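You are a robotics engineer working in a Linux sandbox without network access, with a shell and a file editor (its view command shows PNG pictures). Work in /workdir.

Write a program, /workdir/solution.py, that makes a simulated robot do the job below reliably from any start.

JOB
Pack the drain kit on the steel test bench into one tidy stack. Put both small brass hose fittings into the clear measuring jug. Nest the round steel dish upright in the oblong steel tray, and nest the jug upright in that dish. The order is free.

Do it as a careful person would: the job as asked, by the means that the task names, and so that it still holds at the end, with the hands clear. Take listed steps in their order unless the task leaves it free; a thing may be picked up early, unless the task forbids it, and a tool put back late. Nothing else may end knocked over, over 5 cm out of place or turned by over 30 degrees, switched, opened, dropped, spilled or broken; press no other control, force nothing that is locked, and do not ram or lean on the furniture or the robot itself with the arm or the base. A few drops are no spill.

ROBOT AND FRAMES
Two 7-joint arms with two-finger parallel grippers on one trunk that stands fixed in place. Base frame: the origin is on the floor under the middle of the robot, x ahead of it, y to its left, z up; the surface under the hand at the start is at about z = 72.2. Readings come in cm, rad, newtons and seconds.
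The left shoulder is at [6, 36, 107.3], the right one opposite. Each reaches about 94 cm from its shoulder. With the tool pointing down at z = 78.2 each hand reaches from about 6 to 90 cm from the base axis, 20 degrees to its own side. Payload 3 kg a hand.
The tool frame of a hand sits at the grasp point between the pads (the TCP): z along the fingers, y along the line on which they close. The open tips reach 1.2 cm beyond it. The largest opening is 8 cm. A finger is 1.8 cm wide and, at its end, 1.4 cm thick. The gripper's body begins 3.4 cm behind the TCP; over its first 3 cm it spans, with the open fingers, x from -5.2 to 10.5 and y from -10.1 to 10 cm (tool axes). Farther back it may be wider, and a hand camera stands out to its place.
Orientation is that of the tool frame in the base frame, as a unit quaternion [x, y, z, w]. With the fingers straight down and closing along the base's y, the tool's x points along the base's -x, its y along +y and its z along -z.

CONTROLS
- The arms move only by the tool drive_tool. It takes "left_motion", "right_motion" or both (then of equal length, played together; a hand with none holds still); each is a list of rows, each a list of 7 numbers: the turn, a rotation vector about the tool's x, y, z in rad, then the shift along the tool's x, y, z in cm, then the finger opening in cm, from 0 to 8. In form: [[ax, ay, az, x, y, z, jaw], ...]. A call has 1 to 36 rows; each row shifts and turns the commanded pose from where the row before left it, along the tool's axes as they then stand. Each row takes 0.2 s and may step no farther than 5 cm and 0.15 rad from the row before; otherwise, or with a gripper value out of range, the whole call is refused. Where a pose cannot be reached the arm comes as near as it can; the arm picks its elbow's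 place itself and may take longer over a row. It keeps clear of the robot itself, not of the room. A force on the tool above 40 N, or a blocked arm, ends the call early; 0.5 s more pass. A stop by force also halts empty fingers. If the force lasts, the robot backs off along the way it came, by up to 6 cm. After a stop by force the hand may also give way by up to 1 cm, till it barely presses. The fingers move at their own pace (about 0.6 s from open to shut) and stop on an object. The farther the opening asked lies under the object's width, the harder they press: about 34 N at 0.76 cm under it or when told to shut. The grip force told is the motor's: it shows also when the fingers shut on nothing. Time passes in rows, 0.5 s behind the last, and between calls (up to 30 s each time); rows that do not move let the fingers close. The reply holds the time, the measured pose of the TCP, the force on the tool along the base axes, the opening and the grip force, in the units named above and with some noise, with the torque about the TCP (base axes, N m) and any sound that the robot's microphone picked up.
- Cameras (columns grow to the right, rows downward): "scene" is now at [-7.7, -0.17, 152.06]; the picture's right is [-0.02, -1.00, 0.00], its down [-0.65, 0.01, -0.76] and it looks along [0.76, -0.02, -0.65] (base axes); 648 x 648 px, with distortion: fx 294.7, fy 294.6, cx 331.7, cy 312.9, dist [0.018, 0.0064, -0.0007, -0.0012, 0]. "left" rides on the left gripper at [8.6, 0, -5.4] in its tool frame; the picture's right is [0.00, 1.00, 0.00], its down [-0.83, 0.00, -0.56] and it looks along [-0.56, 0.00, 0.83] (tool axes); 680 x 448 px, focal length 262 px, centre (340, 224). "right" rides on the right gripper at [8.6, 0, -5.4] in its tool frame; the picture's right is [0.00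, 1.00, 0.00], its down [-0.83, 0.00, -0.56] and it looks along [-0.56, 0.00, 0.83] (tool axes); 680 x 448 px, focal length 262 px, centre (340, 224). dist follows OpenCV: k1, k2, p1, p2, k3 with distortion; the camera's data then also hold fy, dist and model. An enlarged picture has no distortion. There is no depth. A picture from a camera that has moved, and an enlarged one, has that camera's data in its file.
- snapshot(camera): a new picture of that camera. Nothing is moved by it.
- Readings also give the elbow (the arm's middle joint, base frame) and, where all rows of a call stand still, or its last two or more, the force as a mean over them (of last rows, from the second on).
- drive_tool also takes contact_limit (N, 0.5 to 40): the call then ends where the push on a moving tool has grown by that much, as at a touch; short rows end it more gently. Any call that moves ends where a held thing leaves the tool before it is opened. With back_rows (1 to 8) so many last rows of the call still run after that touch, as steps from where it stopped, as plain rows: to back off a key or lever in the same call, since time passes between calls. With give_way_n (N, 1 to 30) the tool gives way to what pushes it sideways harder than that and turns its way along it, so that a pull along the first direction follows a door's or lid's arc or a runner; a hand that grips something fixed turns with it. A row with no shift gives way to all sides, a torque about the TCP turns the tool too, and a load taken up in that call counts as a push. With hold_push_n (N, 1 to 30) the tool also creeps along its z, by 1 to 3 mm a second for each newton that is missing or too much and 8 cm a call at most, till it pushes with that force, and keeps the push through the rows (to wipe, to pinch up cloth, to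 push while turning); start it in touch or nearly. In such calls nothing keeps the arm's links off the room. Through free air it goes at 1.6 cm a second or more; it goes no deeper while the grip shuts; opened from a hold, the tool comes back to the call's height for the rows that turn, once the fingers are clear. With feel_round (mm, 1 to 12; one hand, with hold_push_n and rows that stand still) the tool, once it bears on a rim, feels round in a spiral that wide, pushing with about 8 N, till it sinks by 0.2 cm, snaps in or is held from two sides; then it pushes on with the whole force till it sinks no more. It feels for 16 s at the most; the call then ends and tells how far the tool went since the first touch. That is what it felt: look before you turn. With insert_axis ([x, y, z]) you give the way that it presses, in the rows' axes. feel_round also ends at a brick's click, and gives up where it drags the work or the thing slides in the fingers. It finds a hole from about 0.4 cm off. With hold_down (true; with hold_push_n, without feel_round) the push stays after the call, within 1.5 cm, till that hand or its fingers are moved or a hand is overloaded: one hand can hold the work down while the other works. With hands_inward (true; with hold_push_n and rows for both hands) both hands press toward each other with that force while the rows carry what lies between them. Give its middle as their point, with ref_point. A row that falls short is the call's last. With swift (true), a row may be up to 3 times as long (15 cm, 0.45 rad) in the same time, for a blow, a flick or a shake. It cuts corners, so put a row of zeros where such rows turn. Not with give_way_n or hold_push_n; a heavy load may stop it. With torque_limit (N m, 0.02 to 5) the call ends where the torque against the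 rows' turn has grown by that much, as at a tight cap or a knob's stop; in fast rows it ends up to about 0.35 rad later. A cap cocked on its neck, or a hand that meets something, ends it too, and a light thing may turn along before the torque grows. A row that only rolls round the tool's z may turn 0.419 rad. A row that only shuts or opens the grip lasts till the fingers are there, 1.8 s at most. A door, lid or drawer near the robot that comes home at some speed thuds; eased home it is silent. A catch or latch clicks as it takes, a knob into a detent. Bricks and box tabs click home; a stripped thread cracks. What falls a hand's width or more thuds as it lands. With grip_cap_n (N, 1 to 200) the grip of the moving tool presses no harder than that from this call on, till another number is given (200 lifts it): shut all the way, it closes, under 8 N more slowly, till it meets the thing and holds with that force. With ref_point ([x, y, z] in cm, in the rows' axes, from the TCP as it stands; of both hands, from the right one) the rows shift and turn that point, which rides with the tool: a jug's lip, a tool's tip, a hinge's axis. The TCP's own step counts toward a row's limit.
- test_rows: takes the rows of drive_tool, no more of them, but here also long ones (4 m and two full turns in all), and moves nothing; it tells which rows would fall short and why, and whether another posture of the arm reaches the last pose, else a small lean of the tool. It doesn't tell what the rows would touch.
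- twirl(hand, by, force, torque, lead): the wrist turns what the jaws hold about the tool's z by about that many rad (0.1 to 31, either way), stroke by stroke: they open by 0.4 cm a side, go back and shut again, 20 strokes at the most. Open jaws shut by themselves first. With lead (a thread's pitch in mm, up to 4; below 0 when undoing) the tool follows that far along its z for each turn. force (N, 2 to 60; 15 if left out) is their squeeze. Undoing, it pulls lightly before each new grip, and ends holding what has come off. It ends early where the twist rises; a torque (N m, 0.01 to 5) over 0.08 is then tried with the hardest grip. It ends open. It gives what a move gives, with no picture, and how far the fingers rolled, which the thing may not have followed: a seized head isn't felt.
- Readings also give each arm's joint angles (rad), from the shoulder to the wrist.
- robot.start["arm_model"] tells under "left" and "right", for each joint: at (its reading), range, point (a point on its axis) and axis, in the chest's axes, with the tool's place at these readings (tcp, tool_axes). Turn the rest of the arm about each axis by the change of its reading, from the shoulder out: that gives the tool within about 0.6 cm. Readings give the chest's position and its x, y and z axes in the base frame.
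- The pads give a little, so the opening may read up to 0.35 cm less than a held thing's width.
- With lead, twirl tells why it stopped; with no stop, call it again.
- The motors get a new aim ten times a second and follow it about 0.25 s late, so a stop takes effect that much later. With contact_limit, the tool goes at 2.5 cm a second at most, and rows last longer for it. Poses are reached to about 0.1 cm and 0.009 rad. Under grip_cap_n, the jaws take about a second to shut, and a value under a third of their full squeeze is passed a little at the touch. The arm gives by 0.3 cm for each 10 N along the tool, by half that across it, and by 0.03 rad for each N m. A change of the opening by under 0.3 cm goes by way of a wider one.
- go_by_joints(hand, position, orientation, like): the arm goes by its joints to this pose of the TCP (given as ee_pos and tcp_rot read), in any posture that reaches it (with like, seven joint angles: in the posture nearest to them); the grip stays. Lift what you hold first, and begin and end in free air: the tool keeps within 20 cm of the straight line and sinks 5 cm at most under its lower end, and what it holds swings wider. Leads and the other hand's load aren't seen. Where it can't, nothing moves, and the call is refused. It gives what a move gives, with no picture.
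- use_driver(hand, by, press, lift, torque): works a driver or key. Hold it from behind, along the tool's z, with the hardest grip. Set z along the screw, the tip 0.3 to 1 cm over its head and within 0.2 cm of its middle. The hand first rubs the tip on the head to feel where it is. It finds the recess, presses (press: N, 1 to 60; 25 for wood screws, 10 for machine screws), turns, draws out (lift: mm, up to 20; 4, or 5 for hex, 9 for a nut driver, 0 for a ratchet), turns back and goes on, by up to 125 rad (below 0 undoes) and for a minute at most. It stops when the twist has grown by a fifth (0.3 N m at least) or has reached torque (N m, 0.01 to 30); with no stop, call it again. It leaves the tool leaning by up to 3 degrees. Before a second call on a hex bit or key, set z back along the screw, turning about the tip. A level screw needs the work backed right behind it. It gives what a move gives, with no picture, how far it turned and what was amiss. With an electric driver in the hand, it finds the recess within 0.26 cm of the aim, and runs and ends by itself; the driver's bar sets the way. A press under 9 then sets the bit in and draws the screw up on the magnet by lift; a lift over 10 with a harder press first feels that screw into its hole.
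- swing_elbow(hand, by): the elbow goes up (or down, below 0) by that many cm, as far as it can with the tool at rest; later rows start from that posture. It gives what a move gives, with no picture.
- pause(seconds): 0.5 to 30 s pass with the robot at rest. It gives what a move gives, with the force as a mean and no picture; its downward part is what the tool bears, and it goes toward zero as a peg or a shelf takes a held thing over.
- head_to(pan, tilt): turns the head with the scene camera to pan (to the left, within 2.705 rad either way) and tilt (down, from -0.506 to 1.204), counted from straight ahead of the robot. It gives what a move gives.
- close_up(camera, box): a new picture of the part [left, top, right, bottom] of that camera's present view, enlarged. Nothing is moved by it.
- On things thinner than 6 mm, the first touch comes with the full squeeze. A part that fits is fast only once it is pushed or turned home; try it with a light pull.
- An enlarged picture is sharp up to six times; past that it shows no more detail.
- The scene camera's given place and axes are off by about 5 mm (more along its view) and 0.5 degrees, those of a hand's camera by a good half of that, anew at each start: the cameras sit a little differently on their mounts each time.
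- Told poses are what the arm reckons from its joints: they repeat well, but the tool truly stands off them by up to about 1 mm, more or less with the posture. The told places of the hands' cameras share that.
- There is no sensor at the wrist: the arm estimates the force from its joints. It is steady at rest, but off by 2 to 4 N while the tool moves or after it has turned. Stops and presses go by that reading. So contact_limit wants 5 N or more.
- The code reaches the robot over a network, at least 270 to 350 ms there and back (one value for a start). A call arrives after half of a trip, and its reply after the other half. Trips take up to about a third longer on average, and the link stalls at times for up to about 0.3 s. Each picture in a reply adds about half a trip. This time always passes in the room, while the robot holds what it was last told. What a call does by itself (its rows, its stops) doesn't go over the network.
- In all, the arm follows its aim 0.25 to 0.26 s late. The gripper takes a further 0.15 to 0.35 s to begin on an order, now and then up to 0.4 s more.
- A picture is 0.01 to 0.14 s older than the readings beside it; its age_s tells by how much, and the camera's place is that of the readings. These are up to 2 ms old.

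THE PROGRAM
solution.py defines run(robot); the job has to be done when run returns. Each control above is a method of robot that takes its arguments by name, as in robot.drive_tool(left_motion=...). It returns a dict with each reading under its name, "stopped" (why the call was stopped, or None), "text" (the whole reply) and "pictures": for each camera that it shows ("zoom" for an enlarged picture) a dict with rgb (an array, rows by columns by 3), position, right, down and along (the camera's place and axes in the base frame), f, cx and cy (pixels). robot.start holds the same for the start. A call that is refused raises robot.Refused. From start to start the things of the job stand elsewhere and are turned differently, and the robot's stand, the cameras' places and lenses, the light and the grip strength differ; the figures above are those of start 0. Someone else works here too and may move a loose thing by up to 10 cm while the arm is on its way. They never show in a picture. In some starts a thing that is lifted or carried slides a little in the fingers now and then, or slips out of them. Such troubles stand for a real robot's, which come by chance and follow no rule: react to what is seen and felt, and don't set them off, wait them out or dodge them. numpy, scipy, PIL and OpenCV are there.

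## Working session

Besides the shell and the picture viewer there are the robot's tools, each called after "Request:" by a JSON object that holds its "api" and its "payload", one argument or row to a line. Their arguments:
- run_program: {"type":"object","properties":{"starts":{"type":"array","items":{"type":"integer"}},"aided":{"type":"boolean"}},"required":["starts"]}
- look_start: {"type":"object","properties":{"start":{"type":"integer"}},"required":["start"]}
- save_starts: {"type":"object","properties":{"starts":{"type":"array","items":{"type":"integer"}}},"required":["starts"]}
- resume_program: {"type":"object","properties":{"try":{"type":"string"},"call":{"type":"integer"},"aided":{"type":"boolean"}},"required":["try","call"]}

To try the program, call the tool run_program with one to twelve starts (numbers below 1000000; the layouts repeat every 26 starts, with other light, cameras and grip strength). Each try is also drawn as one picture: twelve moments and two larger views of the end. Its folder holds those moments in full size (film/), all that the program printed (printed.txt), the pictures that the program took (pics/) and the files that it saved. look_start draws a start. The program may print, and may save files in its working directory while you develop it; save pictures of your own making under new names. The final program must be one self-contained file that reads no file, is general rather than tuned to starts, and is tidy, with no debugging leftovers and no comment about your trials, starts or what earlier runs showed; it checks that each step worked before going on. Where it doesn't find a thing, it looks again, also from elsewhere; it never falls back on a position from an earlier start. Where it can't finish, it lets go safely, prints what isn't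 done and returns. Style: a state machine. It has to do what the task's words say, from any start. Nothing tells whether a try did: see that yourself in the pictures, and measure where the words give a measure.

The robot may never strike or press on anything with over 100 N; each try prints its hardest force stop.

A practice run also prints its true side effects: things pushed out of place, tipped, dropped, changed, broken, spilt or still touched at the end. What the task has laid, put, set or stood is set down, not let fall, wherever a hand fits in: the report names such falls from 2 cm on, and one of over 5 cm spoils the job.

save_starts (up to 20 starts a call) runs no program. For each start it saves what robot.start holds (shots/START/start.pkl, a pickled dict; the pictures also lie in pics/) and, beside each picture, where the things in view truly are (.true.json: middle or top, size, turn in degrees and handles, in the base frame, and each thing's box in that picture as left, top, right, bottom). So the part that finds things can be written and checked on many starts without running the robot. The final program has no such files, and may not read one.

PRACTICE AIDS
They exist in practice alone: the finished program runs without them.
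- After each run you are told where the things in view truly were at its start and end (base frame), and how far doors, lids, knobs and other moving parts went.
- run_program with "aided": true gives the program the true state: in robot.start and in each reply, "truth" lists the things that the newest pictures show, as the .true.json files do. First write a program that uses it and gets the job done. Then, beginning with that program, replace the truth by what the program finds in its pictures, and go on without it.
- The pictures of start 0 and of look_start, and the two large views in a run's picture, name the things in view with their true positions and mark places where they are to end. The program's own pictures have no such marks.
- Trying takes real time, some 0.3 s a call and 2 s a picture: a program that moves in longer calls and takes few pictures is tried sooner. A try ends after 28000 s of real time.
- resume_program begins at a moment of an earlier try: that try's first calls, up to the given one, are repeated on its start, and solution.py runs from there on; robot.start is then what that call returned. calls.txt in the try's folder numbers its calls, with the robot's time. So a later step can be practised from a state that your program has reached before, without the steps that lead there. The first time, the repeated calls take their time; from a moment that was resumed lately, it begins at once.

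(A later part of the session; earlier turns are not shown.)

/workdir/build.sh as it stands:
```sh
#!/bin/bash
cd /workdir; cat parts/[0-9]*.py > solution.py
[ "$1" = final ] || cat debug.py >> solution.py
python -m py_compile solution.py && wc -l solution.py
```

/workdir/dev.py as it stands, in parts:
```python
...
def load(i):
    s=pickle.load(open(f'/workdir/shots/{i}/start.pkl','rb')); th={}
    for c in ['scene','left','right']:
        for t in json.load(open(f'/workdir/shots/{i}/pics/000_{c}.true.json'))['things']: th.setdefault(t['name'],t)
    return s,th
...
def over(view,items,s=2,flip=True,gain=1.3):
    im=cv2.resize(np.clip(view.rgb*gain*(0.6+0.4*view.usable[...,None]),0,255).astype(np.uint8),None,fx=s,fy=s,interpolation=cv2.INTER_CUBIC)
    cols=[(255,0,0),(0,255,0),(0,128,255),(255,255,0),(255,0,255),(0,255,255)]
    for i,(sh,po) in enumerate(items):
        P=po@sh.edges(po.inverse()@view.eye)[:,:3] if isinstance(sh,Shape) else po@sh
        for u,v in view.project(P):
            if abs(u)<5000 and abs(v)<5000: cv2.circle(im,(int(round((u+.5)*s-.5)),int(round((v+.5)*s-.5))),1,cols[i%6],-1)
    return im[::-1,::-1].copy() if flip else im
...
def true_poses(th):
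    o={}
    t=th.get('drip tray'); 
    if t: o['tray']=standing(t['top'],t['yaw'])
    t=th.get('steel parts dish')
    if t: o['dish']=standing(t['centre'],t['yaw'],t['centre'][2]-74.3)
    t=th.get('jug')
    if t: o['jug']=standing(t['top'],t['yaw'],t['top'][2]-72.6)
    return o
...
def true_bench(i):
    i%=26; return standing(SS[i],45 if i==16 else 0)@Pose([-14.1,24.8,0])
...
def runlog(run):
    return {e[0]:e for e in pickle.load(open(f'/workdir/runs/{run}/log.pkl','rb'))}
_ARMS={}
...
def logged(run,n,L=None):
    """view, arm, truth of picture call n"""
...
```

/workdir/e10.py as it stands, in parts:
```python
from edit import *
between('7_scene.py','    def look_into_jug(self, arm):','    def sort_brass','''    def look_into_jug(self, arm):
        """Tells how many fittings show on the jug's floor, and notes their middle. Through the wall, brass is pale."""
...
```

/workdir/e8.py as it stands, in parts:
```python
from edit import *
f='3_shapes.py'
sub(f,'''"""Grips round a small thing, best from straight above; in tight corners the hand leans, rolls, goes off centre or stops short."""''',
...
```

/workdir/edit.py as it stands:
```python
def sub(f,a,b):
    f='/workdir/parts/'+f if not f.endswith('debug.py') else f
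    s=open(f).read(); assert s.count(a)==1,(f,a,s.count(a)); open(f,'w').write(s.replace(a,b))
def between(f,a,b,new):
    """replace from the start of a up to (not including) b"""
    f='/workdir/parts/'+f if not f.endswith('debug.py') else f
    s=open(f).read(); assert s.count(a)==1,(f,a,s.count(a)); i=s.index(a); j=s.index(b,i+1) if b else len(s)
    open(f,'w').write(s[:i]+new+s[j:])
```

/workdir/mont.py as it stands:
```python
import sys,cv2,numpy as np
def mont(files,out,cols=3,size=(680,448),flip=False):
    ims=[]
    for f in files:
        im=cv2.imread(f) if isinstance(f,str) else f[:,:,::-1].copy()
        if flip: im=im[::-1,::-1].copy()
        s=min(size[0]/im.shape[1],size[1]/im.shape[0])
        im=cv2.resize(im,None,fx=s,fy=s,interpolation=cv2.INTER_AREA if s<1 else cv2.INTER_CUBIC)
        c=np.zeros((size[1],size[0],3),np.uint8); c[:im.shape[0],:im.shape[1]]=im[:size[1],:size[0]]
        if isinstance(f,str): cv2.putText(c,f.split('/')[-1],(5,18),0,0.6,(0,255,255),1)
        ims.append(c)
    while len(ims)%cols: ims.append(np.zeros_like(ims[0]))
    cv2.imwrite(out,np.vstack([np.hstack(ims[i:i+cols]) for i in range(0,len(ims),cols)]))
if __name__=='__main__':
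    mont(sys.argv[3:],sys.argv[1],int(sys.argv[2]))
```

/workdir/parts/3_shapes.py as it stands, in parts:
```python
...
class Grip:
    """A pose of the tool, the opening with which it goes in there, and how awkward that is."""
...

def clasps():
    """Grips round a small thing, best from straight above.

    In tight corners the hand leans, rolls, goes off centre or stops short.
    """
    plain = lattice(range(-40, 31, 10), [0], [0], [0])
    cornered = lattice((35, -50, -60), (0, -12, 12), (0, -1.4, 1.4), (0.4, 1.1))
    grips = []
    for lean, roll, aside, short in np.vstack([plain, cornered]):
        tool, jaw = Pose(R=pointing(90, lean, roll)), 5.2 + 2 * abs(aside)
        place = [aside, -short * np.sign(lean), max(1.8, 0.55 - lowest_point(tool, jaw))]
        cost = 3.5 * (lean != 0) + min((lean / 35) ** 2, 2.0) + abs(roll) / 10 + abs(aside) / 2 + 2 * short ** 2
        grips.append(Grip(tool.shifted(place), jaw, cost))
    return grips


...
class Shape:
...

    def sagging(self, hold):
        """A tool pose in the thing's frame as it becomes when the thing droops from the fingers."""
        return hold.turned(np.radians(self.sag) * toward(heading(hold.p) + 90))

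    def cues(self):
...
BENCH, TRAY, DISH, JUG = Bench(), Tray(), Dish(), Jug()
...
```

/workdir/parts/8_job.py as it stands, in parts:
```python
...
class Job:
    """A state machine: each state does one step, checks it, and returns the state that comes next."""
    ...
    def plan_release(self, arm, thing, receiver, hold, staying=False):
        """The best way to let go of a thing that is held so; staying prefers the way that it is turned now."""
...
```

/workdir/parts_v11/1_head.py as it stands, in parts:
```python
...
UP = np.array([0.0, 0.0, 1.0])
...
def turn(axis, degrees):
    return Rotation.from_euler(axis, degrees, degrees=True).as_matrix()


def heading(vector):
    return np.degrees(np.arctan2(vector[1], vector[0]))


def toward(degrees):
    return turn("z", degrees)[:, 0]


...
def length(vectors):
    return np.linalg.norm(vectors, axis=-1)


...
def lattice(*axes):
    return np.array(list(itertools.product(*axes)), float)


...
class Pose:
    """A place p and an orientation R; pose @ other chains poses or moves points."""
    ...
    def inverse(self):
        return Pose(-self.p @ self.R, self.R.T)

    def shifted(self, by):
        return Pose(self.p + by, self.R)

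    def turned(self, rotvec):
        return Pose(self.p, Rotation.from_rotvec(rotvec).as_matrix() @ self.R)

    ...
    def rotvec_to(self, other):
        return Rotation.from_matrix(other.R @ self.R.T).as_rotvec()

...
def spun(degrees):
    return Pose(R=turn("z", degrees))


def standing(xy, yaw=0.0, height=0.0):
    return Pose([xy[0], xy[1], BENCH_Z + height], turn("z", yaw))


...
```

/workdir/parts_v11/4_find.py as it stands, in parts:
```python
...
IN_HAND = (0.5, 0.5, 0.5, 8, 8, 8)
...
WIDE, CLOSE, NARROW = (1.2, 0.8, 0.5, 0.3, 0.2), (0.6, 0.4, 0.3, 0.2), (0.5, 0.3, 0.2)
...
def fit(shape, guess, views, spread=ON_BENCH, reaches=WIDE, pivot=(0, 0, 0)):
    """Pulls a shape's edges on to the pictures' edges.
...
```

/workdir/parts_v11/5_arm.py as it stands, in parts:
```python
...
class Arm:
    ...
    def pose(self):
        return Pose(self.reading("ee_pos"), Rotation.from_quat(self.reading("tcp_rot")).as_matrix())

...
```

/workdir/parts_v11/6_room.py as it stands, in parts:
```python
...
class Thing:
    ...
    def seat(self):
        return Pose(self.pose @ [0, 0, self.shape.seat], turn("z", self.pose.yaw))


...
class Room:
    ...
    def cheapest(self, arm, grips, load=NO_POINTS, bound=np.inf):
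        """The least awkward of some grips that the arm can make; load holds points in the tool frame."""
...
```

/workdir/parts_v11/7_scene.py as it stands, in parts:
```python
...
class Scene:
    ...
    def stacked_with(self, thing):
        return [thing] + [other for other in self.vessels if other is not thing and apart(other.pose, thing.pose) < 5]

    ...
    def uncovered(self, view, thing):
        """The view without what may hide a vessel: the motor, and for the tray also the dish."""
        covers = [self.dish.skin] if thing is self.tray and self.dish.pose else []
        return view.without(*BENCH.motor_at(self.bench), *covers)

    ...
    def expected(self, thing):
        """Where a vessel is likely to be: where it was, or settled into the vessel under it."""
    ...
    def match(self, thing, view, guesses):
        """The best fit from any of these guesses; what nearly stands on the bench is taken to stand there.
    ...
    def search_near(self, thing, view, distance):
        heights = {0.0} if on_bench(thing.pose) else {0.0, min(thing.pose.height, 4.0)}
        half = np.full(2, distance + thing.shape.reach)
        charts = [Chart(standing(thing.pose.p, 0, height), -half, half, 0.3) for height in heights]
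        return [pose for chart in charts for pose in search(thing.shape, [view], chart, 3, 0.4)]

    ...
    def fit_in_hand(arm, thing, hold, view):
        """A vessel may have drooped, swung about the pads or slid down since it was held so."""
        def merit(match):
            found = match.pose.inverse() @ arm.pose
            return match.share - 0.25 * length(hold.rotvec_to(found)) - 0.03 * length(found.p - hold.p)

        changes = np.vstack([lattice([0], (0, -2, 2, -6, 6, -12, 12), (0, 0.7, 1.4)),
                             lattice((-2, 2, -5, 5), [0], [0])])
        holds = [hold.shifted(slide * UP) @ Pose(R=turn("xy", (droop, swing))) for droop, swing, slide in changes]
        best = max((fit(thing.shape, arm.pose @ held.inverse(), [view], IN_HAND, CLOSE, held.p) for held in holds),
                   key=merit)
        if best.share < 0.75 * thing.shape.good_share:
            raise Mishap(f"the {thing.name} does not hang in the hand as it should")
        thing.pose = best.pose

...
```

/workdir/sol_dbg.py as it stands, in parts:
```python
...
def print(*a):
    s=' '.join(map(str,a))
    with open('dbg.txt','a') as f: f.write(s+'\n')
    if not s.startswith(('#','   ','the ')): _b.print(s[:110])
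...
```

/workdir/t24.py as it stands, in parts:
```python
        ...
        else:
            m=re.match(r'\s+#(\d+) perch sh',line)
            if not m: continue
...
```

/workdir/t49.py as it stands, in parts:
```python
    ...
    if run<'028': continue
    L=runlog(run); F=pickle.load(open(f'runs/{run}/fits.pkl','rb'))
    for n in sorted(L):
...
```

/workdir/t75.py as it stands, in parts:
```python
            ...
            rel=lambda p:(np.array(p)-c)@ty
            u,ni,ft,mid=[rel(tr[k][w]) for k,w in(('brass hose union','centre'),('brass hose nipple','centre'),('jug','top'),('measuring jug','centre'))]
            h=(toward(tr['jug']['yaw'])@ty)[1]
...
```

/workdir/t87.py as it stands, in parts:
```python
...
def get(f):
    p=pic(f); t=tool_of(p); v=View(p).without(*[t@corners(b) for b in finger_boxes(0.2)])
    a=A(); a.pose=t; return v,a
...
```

```bash
cd /workdir && R=runs/065_start160/pics; python mont.py v/a.png 3 $R/246_zoom.png $R/254_zoom.png $R/255_zoom.png $R/270_zoom.png $R/271_zoom.png $R/280_zoom.png $R/283_zoom.png $R/290_zoom.png $R/292_zoom.png; grep "in hand" runs/064_start11/dbg.txt
```

```text
   #67 in hand dish sh 0.65 seen 0.86 [57.35 25.23 74.74] y-1 t6.9 err [ 0.    0.03 -0.08] truetilt 7 gap 1.21
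   #72 in hand dish sh 0.41 seen 0.79 [88.63 16.88 76.92] y167 t4.4 err [0.22 0.65 1.31] truetilt 10 gap 0.35
   #81 in hand dish sh 0.33 seen 0.80 [88.2  15.26 76.32] y-169 t7.3 err [-0.13 -0.1   0.61] truetilt 10 gap 0.38
   #111 in hand dish sh 0.81 seen 0.76 [89.16 14.69 76.69] y-3 t18.2 err [-0.06  0.14 -0.01] truetilt 18 gap 0.35
   #114 in hand dish sh 0.77 seen 0.76 [66.11  3.51 75.11] y-44 t0.3 err [0.11 0.2  0.01] truetilt 1 gap 0.35
   #138 in hand jug sh 0.64 seen 0.58 [ 56.5  -16.23  76.27] y14 t0.8 err [-0.2   0.07  0.07] truetilt 0 dyaw 0.6 gap 0.46
   #141 in hand jug sh 0.70 seen 0.56 [ 58.55 -13.99  75.35] y11 t0.3 err [-0.15  0.11  0.25] truetilt 0 dyaw -2.1 gap 0.46
   #163 in hand jug sh 0.67 seen 0.57 [ 58.4  -14.01  76.32] y10 t0.7 err [-0.1   0.09  0.12] truetilt 0 dyaw -0.6 gap 0.44
   #166 in hand jug sh 0.67 seen 0.56 [ 58.56 -14.07  75.33] y10 t0.3 err [-0.14  0.13  0.23] truetilt 1 dyaw -1.4 gap 0.46
   #187 in hand jug sh 0.60 seen 0.57 [ 58.39 -13.91  76.31] y10 t0.8 err [-0.21  0.09  0.21] truetilt 1 dyaw -0.0 gap 0.46
   #190 in hand jug sh 0.68 seen 0.55 [ 58.61 -14.08  75.39] y10 t0.4 err [-0.19  0.12  0.29] truetilt 1 dyaw 0.1 gap 0.46
   #210 in hand jug sh 0.67 seen 0.57 [ 58.34 -13.89  76.31] y3 t1.0 err [-0.16  0.11  0.21] truetilt 1 dyaw -4.5 gap 0.46
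   #213 in hand jug sh 0.65 seen 0.58 [ 58.5  -14.03  75.35] y4 t0.4 err [-0.2   0.07  0.35] truetilt 0 dyaw -3.6 gap 0.46
   #234 in hand jug sh 0.61 seen 0.58 [ 58.48 -13.95  76.21] y7 t0.5 err [-0.12  0.15  0.11] truetilt 0 dyaw 0.0 gap 0.46
   #237 in hand jug sh 0.71 seen 0.56 [ 58.63 -14.06  75.46] y3 t0.1 err [-0.17  0.14  0.26] truetilt 0 dyaw -3.6 gap 0.46
```

View /workdir/v/a.png

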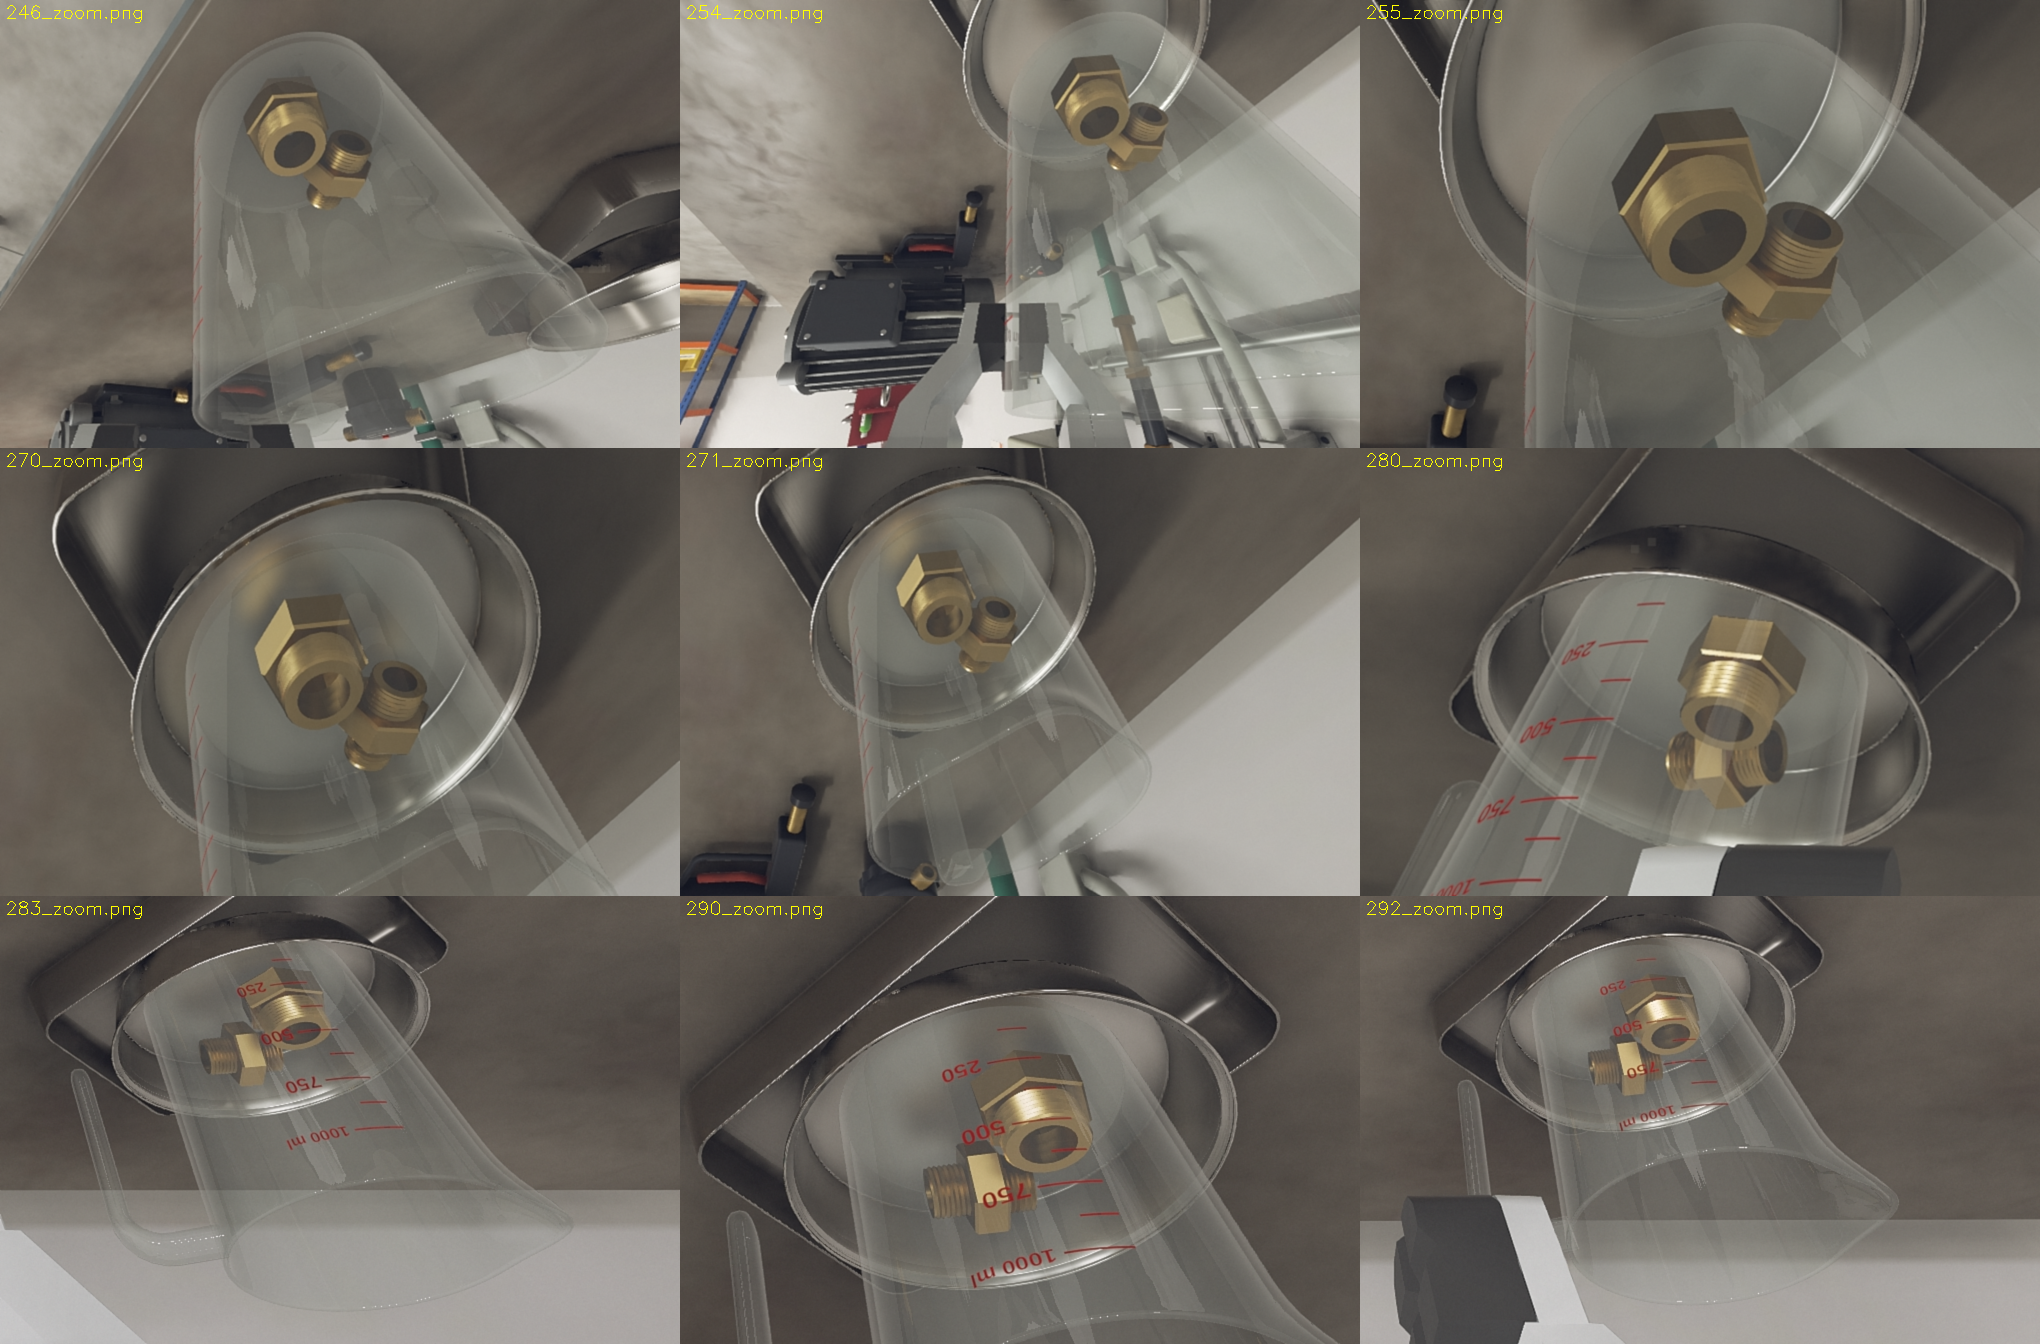

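```bash
cd /workdir && cat > t88.py <<'E'
from dev import *
import re,os
out=[]
for f in sorted(glob.glob('runs/0[3456]*/dbg.txt')):
    run=f.split('/')[1]
    if int(run[:3])<34 or not os.path.exists(f'runs/{run}/fits.pkl') or not os.path.exists(f'runs/{run}/log.pkl'): continue
    ns=[(int(m[1]),m[2]) for l in open(f) if (m:=re.match(r'\s+#(\d+) in hand (\w+)',l))]
    ns+=[(int(m[1]),'dish') for l in open(f) if (m:=re.match(r'\s+#(\d+) perch',l))]
    if not ns: continue
    try:
        L=runlog(run); F=pickle.load(open(f'runs/{run}/fits.pkl','rb'))
        for n,name in ns:
            fs=[x for x in F if x[0]==n and x[1].lower()==name]
            if not fs: continue
            v,arm,tr=logged(run,n,L)
            g=Pose(fs[0][2],fs[0][3]); t=tr.get('steel parts dish' if name=='dish' else 'jug')
            if not t: continue
            tp=np.array(t['centre']) if name=='dish' else np.array(t['top'])-[0,0,0.4]
            tilt=t['tilt'] if name=='dish' else tr.get('measuring jug',{}).get('tilt')
            out.append((run,n,name,arm.pose.p,arm.pose.R,g.p,g.R,tp,tilt))
    except Exception as e: print(run,repr(e))
pickle.dump(out,open('inhand.pkl','wb')); print(len(out),sum(o[2]=='dish' for o in out))
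E
time python t88.py
```

```text
414 212
real	0m47.500s
user	0m37.083s
sys	0m8.731s
```

```bash
cd /workdir && cat > t89.py <<'E'
from dev import *
from multiprocessing import Pool
D=pickle.load(open('inhand.pkl','rb'))
def drooped(hold,d): return hold.turned(np.radians(d)*toward(heading(hold.p)+90))
OLD=np.vstack([lattice([0],(0,-2,2,-6,6,-12,12),(0,0.7,1.4)),lattice((-2,2,-5,5),[0],[0])])
NEW=lattice((5,10,15,20,25),(0,-7,7),(0,0.8,1.6))
def one(o):
    run,n,name,ap,aR,gp,gR,tp,tilt=o
    v,arm,tr=logged(run,n); sh=DISH if name=='dish' else JUG
    tool=Pose(ap,aR); hold=Pose(gp,gR).inverse()@tool
    res=[]
    for d,w,s in np.vstack([OLD,NEW]):
        h=drooped(hold.shifted(s*UP)@Pose(R=turn('y',w)),d)
        m=fit(sh,tool@h.inverse(),[v],IN_HAND,CLOSE,h.p); f=m.pose.inverse()@tool
        p=m.pose@[0,0,2.1] if name=='dish' else m.pose.p
        res.append((m.share,length(hold.rotvec_to(f)),length(f.p-hold.p),length(p-tp),m.pose.tilt,m.seen))
    return np.array(res)
if __name__=='__main__':
    t=time.time()
    with Pool(2) as P: R=P.map(one,D,chunksize=8)
    pickle.dump(R,open('inhand_res.pkl','wb')); print(time.time()-t)
E
OMP_NUM_THREADS=1 python t89.py
```

```text
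399.2280511856079
```

```bash
cd /workdir && cmp solution.py final_065.py && echo same; cat > t90.py <<'E'
import pickle,numpy as np
from t89 import OLD,NEW
D=pickle.load(open('inhand.pkl','rb')); R=pickle.load(open('inhand_res.pkl','rb'))
ALL=np.vstack([OLD,NEW]); no=len(OLD)
def pick(r,idx):
    r=r[idx]; return r[np.argmax(r[:,0]-0.25*r[:,1]-0.03*r[:,2])]
sets={'old':np.arange(no),'all':np.arange(len(ALL))}
def sel(ds,ws,ss): return np.r_[np.arange(no),[no+i for i,(d,w,s) in enumerate(NEW) if d in ds and w in ws and s in ss]]
sets['a']=sel((10,15,20,25),(0,),(0.8,1.6))
sets['b']=sel((5,10,15,20,25),(0,),(0,0.8,1.6))
sets['c']=sel((10,20),(0,-7,7),(0.8,1.6))
sets['d']=sel((5,15,25),(0,-7,7),(0.8,1.6))
for name in('dish','jug'):
    for k,idx in sets.items():
        P=np.array([pick(r,idx) for o,r in zip(D,R) if o[2]==name])
        print(name,k,len(idx),'err pct',np.percentile(P[:,3],[50,90,99,100]).round(2),'n>0.7',(P[:,3]>0.7).sum(),'share',np.percentile(P[:,0],[0,1,5,50]).round(2))
for o,r in zip(D,R):
    a,b=pick(r,sets['old']),pick(r,sets['all'])
    if max(a[3],b[3])>0.7: print(o[:3],o[-1],a.round(2),b.round(2))
E
python t90.py
```

```text
same
dish old 25 err pct [0.16 0.27 0.39 1.4 ] n>0.7 1 share [0.33 0.47 0.58 0.72]
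dish all 70 err pct [0.16 0.27 0.37 0.39] n>0.7 0 share [0.47 0.48 0.59 0.72]
dish a 33 err pct [0.16 0.27 0.37 0.39] n>0.7 0 share [0.47 0.48 0.59 0.72]
dish b 40 err pct [0.16 0.27 0.37 0.39] n>0.7 0 share [0.47 0.48 0.59 0.72]
dish c 37 err pct [0.16 0.27 0.37 0.39] n>0.7 0 share [0.47 0.48 0.59 0.72]
dish d 43 err pct [0.16 0.27 0.37 0.39] n>0.7 0 share [0.47 0.48 0.59 0.72]
jug old 25 err pct [0.29 0.45 0.83 1.31] n>0.7 4 share [0.47 0.48 0.53 0.66]
jug all 70 err pct [0.29 0.45 0.83 1.31] n>0.7 4 share [0.47 0.48 0.53 0.66]
jug a 33 err pct [0.29 0.45 0.83 1.31] n>0.7 4 share [0.47 0.48 0.53 0.66]
jug b 40 err pct [0.29 0.45 0.83 1.31] n>0.7 4 share [0.47 0.48 0.53 0.66]
jug c 37 err pct [0.29 0.45 0.83 1.31] n>0.7 4 share [0.47 0.48 0.53 0.66]
jug d 43 err pct [0.29 0.45 0.83 1.31] n>0.7 4 share [0.47 0.48 0.53 0.66]
('035_start26', 282, 'jug') 0 [0.71 0.08 0.56 0.84 0.38 0.42] [0.71 0.08 0.56 0.84 0.38 0.42]
('039_start56', 156, 'jug') 0 [0.48 0.02 0.97 1.06 0.24 0.7 ] [0.48 0.02 0.97 1.06 0.24 0.7 ]
('039_start76', 122, 'jug') 3 [0.56 0.03 0.76 1.31 1.26 0.73] [0.56 0.03 0.76 1.31 1.26 0.73]
('040_start64', 85, 'jug') 1 [0.47 0.03 0.36 0.78 1.11 0.51] [0.47 0.03 0.36 0.78 1.11 0.51]
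('064_start11', 72, 'dish') 10 [0.42 0.1  0.25 1.4  4.39 0.79] [0.75 0.16 0.99 0.18 9.14 0.82]
```

```bash
cd /workdir && grep -n "sagging\|\.sag\b" parts/*.py; python - <<'E'
from edit import *
sub('3_shapes.py','''    def sagging(self, hold):
        """A tool pose in the thing's frame as it becomes when the thing droops from the fingers."""
        return hold.turned(np.radians(self.sag) * toward(heading(hold.p) + 90))
''','''    def sagging(self, hold):
        return drooped(hold, self.sag)
''')
sub('3_shapes.py','''def clasps():''','''def drooped(hold, degrees):
    """A tool pose in a thing's frame as it becomes when the thing droops from the fingers."""
    return hold.turned(np.radians(degrees) * toward(heading(hold.p) + 90))


def clasps():''')
between('7_scene.py','''        """A vessel may have drooped, swung''','''        best = max((fit(thing.shape, arm.pose @ held''','''        """A vessel may have swung about the pads or slid down since it was held so; near its lip it droops far."""
        def merit(match):
            found = match.pose.inverse() @ arm.pose
            return match.share - 0.25 * length(hold.rotvec_to(found)) - 0.03 * length(found.p - hold.p)

        changes = np.vstack([lattice([0], (0, -2, 2, -6, 6, -12, 12), (0, 0.7, 1.4)), lattice((-2, 2, -5, 5), [0], [0]),
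                             lattice((10, 17, 24), (0, -7, 7), (0.7, 1.6))])
        holds = [drooped(hold.shifted(slide * UP) @ Pose(R=turn("y", swing)), droop) for droop, swing, slide in changes]
''')
sub('7_scene.py','if best.share < 0.75 * thing.shape.good_share:','if best.share < thing.shape.good_share:')
E
sed -i 's/^    ch=lattice(range(-40,41,5).*/    ch=lattice(range(-30,1,5),range(-12,13,6),(0,0.8,1.6))/' t87.py; python t87.py | cut -c1-260
```

```text
parts/3_shapes.py:95:    def sagging(self, hold):
parts/3_shapes.py:97:        return hold.turned(np.radians(self.sag) * toward(heading(hold.p) + 90))
parts/8_job.py:165:                    release = self.plan_release(arm, thing, receiver, shape.sagging(grip.tool))
parts/8_job.py:388:        self.hold = self.thing.shape.sagging(self.thing.pose.inverse() @ arm.pose)
hold [6.9 0.  3.1] 159.49999999999997
187 tool [74.55 39.1  79.23] lean 12.374478802661457 | own [80.78 38.8  75.74] 6.9917982401174035 0.7625896052931078 | wide [80.78 38.8  75.74] 6.9917982401174035 0.7619877511240319 (np.float64(0.0), np.float64(0.0), np.float64(0.0)) found [ 6.62 -0.05  2.7 ] 
190 tool [58.95 12.71 82.62] lean 19.724571330208306 | own [64.55 14.24 76.16] 17.446921958198434 0.7963228838707941 | wide [64.56 14.24 76.15] 17.399542311849817 0.7887970325258102 (np.float64(-15.0), np.float64(-6.0), np.float64(1.6)) found [ 7.45 -0.08  4.5
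194 tool [58.35 11.54 82.36] lean 19.141661072180852 | own [63.75 13.17 75.69] 19.355191057957004 0.7481626614100356 | wide [63.75 13.16 75.69] 19.398787700346745 0.7646511923317362 (np.float64(-20.0), np.float64(6.0), np.float64(0.8)) found [7.47 0.02 4.51] r
202 tool [64.65 21.11 82.13] lean 21.84441574216379 | own [64.66 15.97 74.65] 24.355064157072732 0.6670616804275592 | wide [64.67 15.99 74.67] 24.45872314214298 0.66157845123242 (np.float64(-25.0), np.float64(-12.0), np.float64(1.6)) found [ 7.72 -0.05  4.71] 
```

```bash
cd /workdir && cat > t91.py <<'E'
from dev import *
from t87 import get
R='/workdir/runs/065_start160/pics/'
s,th=load(4)
class Rob:
    start=s
    class Refused(Exception): pass
job=Job(Rob()); sc=job.scene; sc.bench=true_bench(4)
print(th['drip tray']['top'],th['drip tray']['yaw'])
sc.tray.pose=standing((90.5,3.2),th['drip tray']['yaw']); sc.dish.pose=sc.tray.seat; 
ims=[]
v,a=get(R+'290_zoom.png')
g=sc.search_near(sc.tray,sc.uncovered(v,sc.tray),3)
m=sc.match(sc.tray,sc.uncovered(v,sc.tray),g+[sc.tray.pose]); sc.tray.pose=m.pose; print('tray',m.pose.p,m.pose.yaw,m.share)
m=sc.match(sc.dish,v,sc.expected(sc.dish)); sc.dish.pose=m.pose; print('dish',m.pose.p,m.pose.tilt,m.share,heading(m.pose.R[:,2]))
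ims.append(over(v,[(TRAY,sc.tray.pose),(DISH,sc.dish.pose)]))
v,a=get(R+'292_zoom.png')
best=None
for yaw in range(0,360,15):
    sc.jug.pose=Pose(sc.dish.seat.p,turn('z',yaw))
    m=sc.match(sc.jug,v,sc.expected(sc.jug))
    if best is None or m.score>best.score: best=m
sc.jug.pose=best.pose; print('jug',best.pose.p,best.pose.yaw,best.pose.tilt,best.share,heading(best.pose.R[:,2]))
ims.append(over(v,[(JUG,sc.jug.pose)]))
mont(ims,'v/a.png',2,(900,600))
pickle.dump([(t.pose.p,t.pose.R) for t in sc.vessels],open('far160.pkl','wb'))
room=sc.room(near=sc.stacked_with(sc.jug))
for arm in job.arms:
    for grip in JUG.grips:
        rel=job.plan_release(arm,sc.jug,sc.dish,grip.tool)
        pk=room.cheapest(arm,[Grip(sc.jug.pose@spun(side)@grip.tool,grip.jaw,c) for side,c in JUG.sides])
        print(arm.side,round(grip.cost,1),grip.tool.R[:,2],'release',rel and round(rel.cost,1),'pick',pk and round(pk.cost,1))
E
python t91.py
```

```text
[90.4, 3.3, 72.6] 51.0
tray [90.29  3.66 72.2 ] 51.0913771225406 0.6376161727132061
dish [90.09  3.72 74.28] 7.527509277177415 0.9072080568425677 -41.96254521731275
jug [89.55  3.13 75.93] -83.08110323209253 8.268495712783118 0.4997505586912192 -32.664807953453696
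left 0.0 [-0.07  0.   -1.  ] release None pick None
left 1.2 [-0.07  0.21 -0.98] release None pick None
left 1.2 [-0.07 -0.21 -0.98] release None pick None
left 4.8 [-0.06  0.41 -0.91] release 1.6 pick None
left 4.8 [-0.06 -0.41 -0.91] release 2.3 pick None
left 0.0 [-0.07 -0.   -1.  ] release None pick None
left 1.2 [-0.07 -0.21 -0.98] release None pick None
left 1.2 [-0.07  0.21 -0.98] release None pick None
left 4.8 [-0.06 -0.41 -0.91] release 2.3 pick None
left 4.8 [-0.06  0.41 -0.91] release None pick None
right 0.0 [-0.07  0.   -1.  ] release None pick None
right 1.2 [-0.07  0.21 -0.98] release None pick None
right 1.2 [-0.07 -0.21 -0.98] release None pick None
right 4.8 [-0.06  0.41 -0.91] release None pick None
right 4.8 [-0.06 -0.41 -0.91] release None pick None
right 0.0 [-0.07 -0.   -1.  ] release None pick None
right 1.2 [-0.07 -0.21 -0.98] release None pick None
right 1.2 [-0.07  0.21 -0.98] release None pick None
right 4.8 [-0.06 -0.41 -0.91] release None pick None
right 4.8 [-0.06  0.41 -0.91] release None pick None
```

View /workdir/v/a.png

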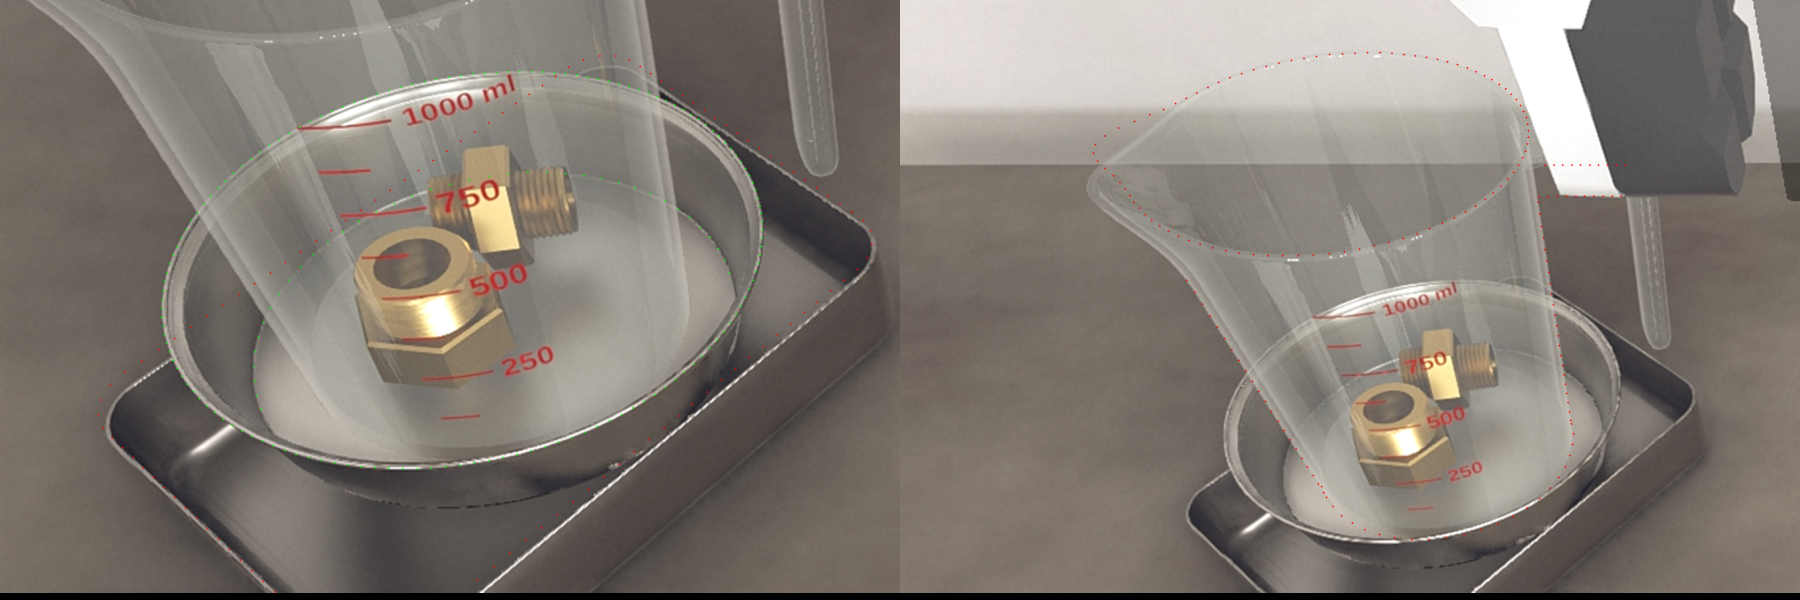

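```bash
cd /workdir && ./build.sh
```

```text
1973 solution.py
```

Request:
{"api": "run_program", "payload": {
  "starts": [161,11],
  "aided": true
}}

```text
start 161: the program ran to its end; ended at 449 s after 195 calls; force stops 0; side effects: none; picture: runs/066_start161/film.png
truly, at the start (base frame, cm): brass hose nipple middle [57.5, -26.4, 73.9], turned 133.0 degrees; jug top [57.0, -4.3, 72.6], turned -90.0 degrees; brass hose union middle [50.6, 14.9, 73.7], turned 129.0 degrees; steel parts dish middle [81.3, 39.2, 74.3], turned -55.0 degrees; drip tray top [65.5, 14.0, 72.6], turned 73.0 degrees; measuring jug middle [57.0, -5.8, 79.4], turned -90.0 degrees; parts dish top [81.3, 39.2, 73.6], turned -55.0 degrees; motor shaft middle [57.8, -39.4, 83.5], turned to 0.0 degrees (shut 0.0, open 360.0)
truly, at the end (base frame, cm): brass hose nipple middle [63.7, 16.1, 77.8], turned -161.0 degrees; jug top [65.4, 14.0, 76.3], turned -33.0 degrees; brass hose union middle [66.3, 12.7, 77.8], turned 65.0 degrees; steel parts dish middle [65.6, 14.0, 76.6], turned -47.0 degrees; drip tray top [65.5, 14.0, 72.6], turned 73.0 degrees; measuring jug middle [66.7, 13.2, 83.1], turned -33.0 degrees; parts dish top [65.6, 14.0, 75.9], turned -47.0 degrees
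truly, parts that move: motor shaft turns from 0 (shut) to 360 (open) degrees: 0 at the start, 0 to 0 on the way, 0 at the end; drive isolator turns from 0 (shut) to 90 (open) degrees: 0 at the start, 0 to 0 on the way, 0 at the end
The drain kit is packed.

start 11: the program ran to its end; ended at 274 s after 126 calls; force stops 0; side effects: none; picture: runs/066_start11/film.png
truly, at the start (base frame, cm): brass hose nipple middle [53.3, -34.8, 73.9], turned -86.0 degrees; jug top [56.8, -16.5, 72.6], turned 14.0 degrees; brass hose union middle [73.9, 15.9, 73.7], turned 51.0 degrees; steel parts dish middle [57.0, 25.3, 74.3], turned -7.0 degrees; drip tray top [88.3, 15.8, 72.6], turned 16.0 degrees; measuring jug middle [58.2, -16.2, 79.4], turned 14.0 degrees; parts dish top [57.0, 25.3, 73.6], turned -7.0 degrees
truly, at the end (base frame, cm): brass hose nipple middle [87.2, 16.0, 78.0], turned -10.0 degrees; jug top [88.5, 15.6, 76.3], turned 80.0 degrees; brass hose union middle [90.4, 14.6, 77.8], turned -139.0 degrees; steel parts dish middle [88.3, 15.9, 76.6], turned 140.0 degrees; measuring jug middle [88.7, 17.0, 83.1], turned 80.0 degrees; parts dish top [88.3, 15.9, 75.9], turned 140.0 degrees
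truly, parts that move: motor shaft turns from 0 (shut) to 360 (open) degrees: 0 at the start, 0 to 0 on the way, 0 at the end; drive isolator turns from 0 (shut) to 90 (open) degrees: 0 at the start, 0 to 0 on the way, 0 at the end
The drain kit is packed.
```

```bash
cd /workdir && for r in 161 11; do echo == $r; grep -n "dish\|perch\|Mishap\|recover" runs/066_start$r/dbg.txt | cut -c1-220 | tail -28; done
```

```text
== 161
5:   #7 confirm dish True sh 0.91 seen 1.00 [81.47 39.26 72.2 ] y0 t0.0 err [0.17 0.06 0.  ] truetilt 0
76:the left hand takes the dish to the tray
79:   #133 confirm dish True sh 0.87 seen 1.00 [81.38 39.06 72.2 ] y-0 t0.0 err [ 0.08 -0.14  0.  ] truetilt 0
81:   #135 confirm dish True sh 0.78 seen 0.92 [81.36 39.1  72.2 ] y-1 t0.0 err [ 0.06 -0.1   0.  ] truetilt 0
84:   #139 in hand dish sh 0.78 seen 0.72 [81.1  38.77 75.43] y-3 t6.5 err [ 0.04 -0.05  0.01] truetilt 7 gap 0.41
87:   #143 in hand dish sh 0.71 seen 0.69 [65.65 14.01 87.96] y12 t2.5 err [ 0.06 -0.08  0.06] truetilt 3 gap 0.34
89:#144 t341 perch left cost 0.6 [58.73 12.8  77.61] lean 19 yaw -76 jaw 1.6 j5 -0.6
90:   #146 perch sh 0.72/0.87 seen 0.39 rel [-0.1  0.   6.4] tilt 0.2 true [-0.1  -0.03  6.3 ] tilt 0 cam [ 3.57 12.25 12.  ] trayh -0.01
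92:   #151 confirm dish True sh 0.85 seen 1.00 [65.63 13.9  74.56] y73 t0.2 err [ 0.04 -0.1   0.06] truetilt 0
94:the right hand takes the jug to the dish
108:   #174 confirm dish True sh 0.62 seen 1.00 [65.63 13.94 74.51] y74 t0.5 err [ 0.02 -0.05  0.01] truetilt 0
112:   #189 confirm dish True sh 0.72 seen 1.00 [65.57 13.98 74.51] y73 t0.2 err [-0.02 -0.02  0.01] truetilt 0
== 11
5:   #7 confirm dish True sh 0.60 seen 1.00 [56.88 25.35 72.2 ] y0 t0.0 err [-0.12  0.05  0.  ] truetilt 0
37:the left hand takes the dish to the tray
40:   #61 confirm dish True sh 0.84 seen 1.00 [57.02 25.2  72.2 ] y0 t0.0 err [ 0.02 -0.1   0.  ] truetilt 0
42:   #63 confirm dish True sh 0.67 seen 0.89 [57.06 25.27 72.2 ] y1 t0.0 err [ 0.06 -0.03  0.  ] truetilt 0
45:   #67 in hand dish sh 0.64 seen 0.72 [57.58 25.28 75.33] y-1 t6.6 err [ 0.07  0.01 -0.08] truetilt 7 gap 0.43
48:   #72 in hand dish sh 0.69 seen 0.74 [88.86 16.02 79.61] y151 t0.2 err [ 0.16  0.12 -0.09] truetilt 0 gap 0.43
52:   #78 in hand dish sh 0.65 seen 0.74 [85.16 17.25 79.69] y-120 t0.1 err [ 0.06  0.06 -0.01] truetilt 0 gap 0.43
56:   #84 in hand dish sh 0.67 seen 0.73 [88.35 16.09 79.57] y151 t0.4 err [ 0.24  0.08 -0.13] truetilt 1 gap 0.43
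58:#85 t192 perch left cost 0.4 [84.67 21.86 77.73] lean 19 yaw -149 jaw 1.6 j5 0.3
59:   #87 perch sh 0.70/0.82 seen 0.42 rel [-0.47  0.07  6.58] tilt 0.1 true [-0.41  0.02  6.5 ] tilt 1 cam [ 5.98 10.59 12.63] trayh -0.15
60:   #89 perch sh 0.70/0.83 seen 0.39 rel [-0.05 -0.04  6.33] tilt 0.3 true [-0.03 -0.1   6.3 ] tilt 1 cam [ 6.4  10.47 12.47] trayh -0.13
62:   #94 confirm dish True sh 0.66 seen 1.00 [88.57 15.96 74.33] y18 t0.6 err [ 0.26  0.09 -0.17] truetilt 0
64:the left hand takes the jug to the dish
75:   #108 confirm dish True sh 0.67 seen 1.00 [88.44 16.12 74.47] y18 t0.3 err [ 0.13  0.22 -0.03] truetilt 0
79:   #122 confirm dish True sh 0.81 seen 1.00 [88.48 16.15 74.45] y18 t0.6 err [ 0.16  0.24 -0.05] truetilt 0
```

```bash
cd /workdir && sed -n 37,60p runs/066_start11/dbg.txt | cut -c1-200; python - <<'E'
import glob,re
n=0;big=0
for f in sorted(glob.glob('runs/0[3456]*/dbg.txt')):
    if int(f[5:8])<39: continue
    prev=None
    for l in open(f):
        m=re.match(r'#(\d+) t\d+ (\w+) (?:\w+ cost ([\d.]+) .* lean (\d+) yaw (-?\d+))?',l)
        if l.startswith('the '): what=l.strip()
        if not m: continue
        if m[2]=='carry' and m[3]:
            n+=1
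            if prev is not None and abs((int(m[5])-prev[0]+180)%360-180)>25: big+=1; print(f[5:-8],m[1],what,prev,(int(m[5]),float(m[3]),int(m[4])))
            prev=(int(m[5]),float(m[3]),int(m[4]))
        else: prev=None
print(n,big)
E
```

```text
the left hand takes the dish to the tray
#54 t124 approach left cost 0.3 [62.87 21.92 75.3 ] lean 13 yaw 60 jaw 3.0 j5 -0.1
   #57 elbow right [-0.866, -0.862, -0.166, 2.674, -0.127, 1.328, -0.944]
   #61 confirm dish True sh 0.84 seen 1.00 [57.02 25.2  72.2 ] y0 t0.0 err [ 0.02 -0.1   0.  ] truetilt 0
#61 t140 close_in gap 2.98 F [ 0.  -0.2 -0.1] at [65.55 20.36 88.96]
   #63 confirm dish True sh 0.67 seen 0.89 [57.06 25.27 72.2 ] y1 t0.0 err [ 0.06 -0.03  0.  ] truetilt 0
#63 t146 grasp left cost 0.3 [63.07 21.87 75.3 ] lean 13 yaw 60 jaw 3.0 j5 -0.1
#65 t152 lift gap 0.59 F [-3.3  0.9  1.4] at [63.03 21.88 75.3 ]
   #67 in hand dish sh 0.64 seen 0.72 [57.58 25.28 75.33] y-1 t6.6 err [ 0.07  0.01 -0.08] truetilt 7 gap 0.43
#67 t154 carry left cost 0.4 [85.4  21.97 77.67] lean 20 yaw -150 jaw 1.6 j5 0.3
   #71 elbow left [-0.042, 1.075, 0.276, 1.114, 0.07, 0.785, -2.588]
   #72 in hand dish sh 0.69 seen 0.74 [88.86 16.02 79.61] y151 t0.2 err [ 0.16  0.12 -0.09] truetilt 0 gap 0.43
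   #73 confirm tray False sh 0.32 seen 0.45 [88.61 15.94 72.2 ] y16 t0.0 err [0.31 0.14 0.  ] truetilt 0 dyaw 0.2
   #75 confirm tray True sh 0.68 seen 0.45 [85.09 17.44 72.2 ] y108 t0.0 err [-3.21  1.64  0.  ] truetilt 0 dyaw 91.7
#75 t171 carry left cost 2.4 [79.08 14.02 77.71] lean 19 yaw -60 jaw 1.6 j5 -0.3
   #78 in hand dish sh 0.65 seen 0.74 [85.16 17.25 79.69] y-120 t0.1 err [ 0.06  0.06 -0.01] truetilt 0 gap 0.43
   #79 confirm tray False sh 0.35 seen 0.47 [85.09 17.44 72.2 ] y108 t0.0 err [-3.21  1.64  0.  ] truetilt 0 dyaw 91.7
   #81 confirm tray True sh 0.71 seen 0.39 [88.26 15.94 72.2 ] y16 t0.0 err [-0.04  0.14  0.  ] truetilt 0 dyaw 0.1
#81 t182 carry left cost 2.3 [84.96 22.   77.68] lean 19 yaw -150 jaw 1.6 j5 0.3
   #84 in hand dish sh 0.67 seen 0.73 [88.35 16.09 79.57] y151 t0.4 err [ 0.24  0.08 -0.13] truetilt 1 gap 0.43
   #85 confirm tray True sh 0.61 seen 0.45 [88.09 15.81 72.2 ] y18 t0.0 err [-0.21  0.01  0.  ] truetilt 0 dyaw 1.5
#85 t192 perch left cost 0.4 [84.67 21.86 77.73] lean 19 yaw -149 jaw 1.6 j5 0.3
   #87 perch sh 0.70/0.82 seen 0.42 rel [-0.47  0.07  6.58] tilt 0.1 true [-0.41  0.02  6.5 ] tilt 1 cam [ 5.98 10.59 12.63] trayh -0.15
   #89 perch sh 0.70/0.83 seen 0.39 rel [-0.05 -0.04  6.33] tilt 0.3 true [-0.03 -0.1   6.3 ] tilt 1 cam [ 6.4  10.47 12.47] trayh -0.13
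064_start11 85 the left hand takes the dish to the tray (-106, 1.4, 24) (-137, 2.8, 31)
066_start11 75 the left hand takes the dish to the tray (-150, 0.4, 20) (-60, 2.4, 19)
066_start11 81 the left hand takes the dish to the tray (-60, 2.4, 19) (-150, 2.3, 19)
217 3
```

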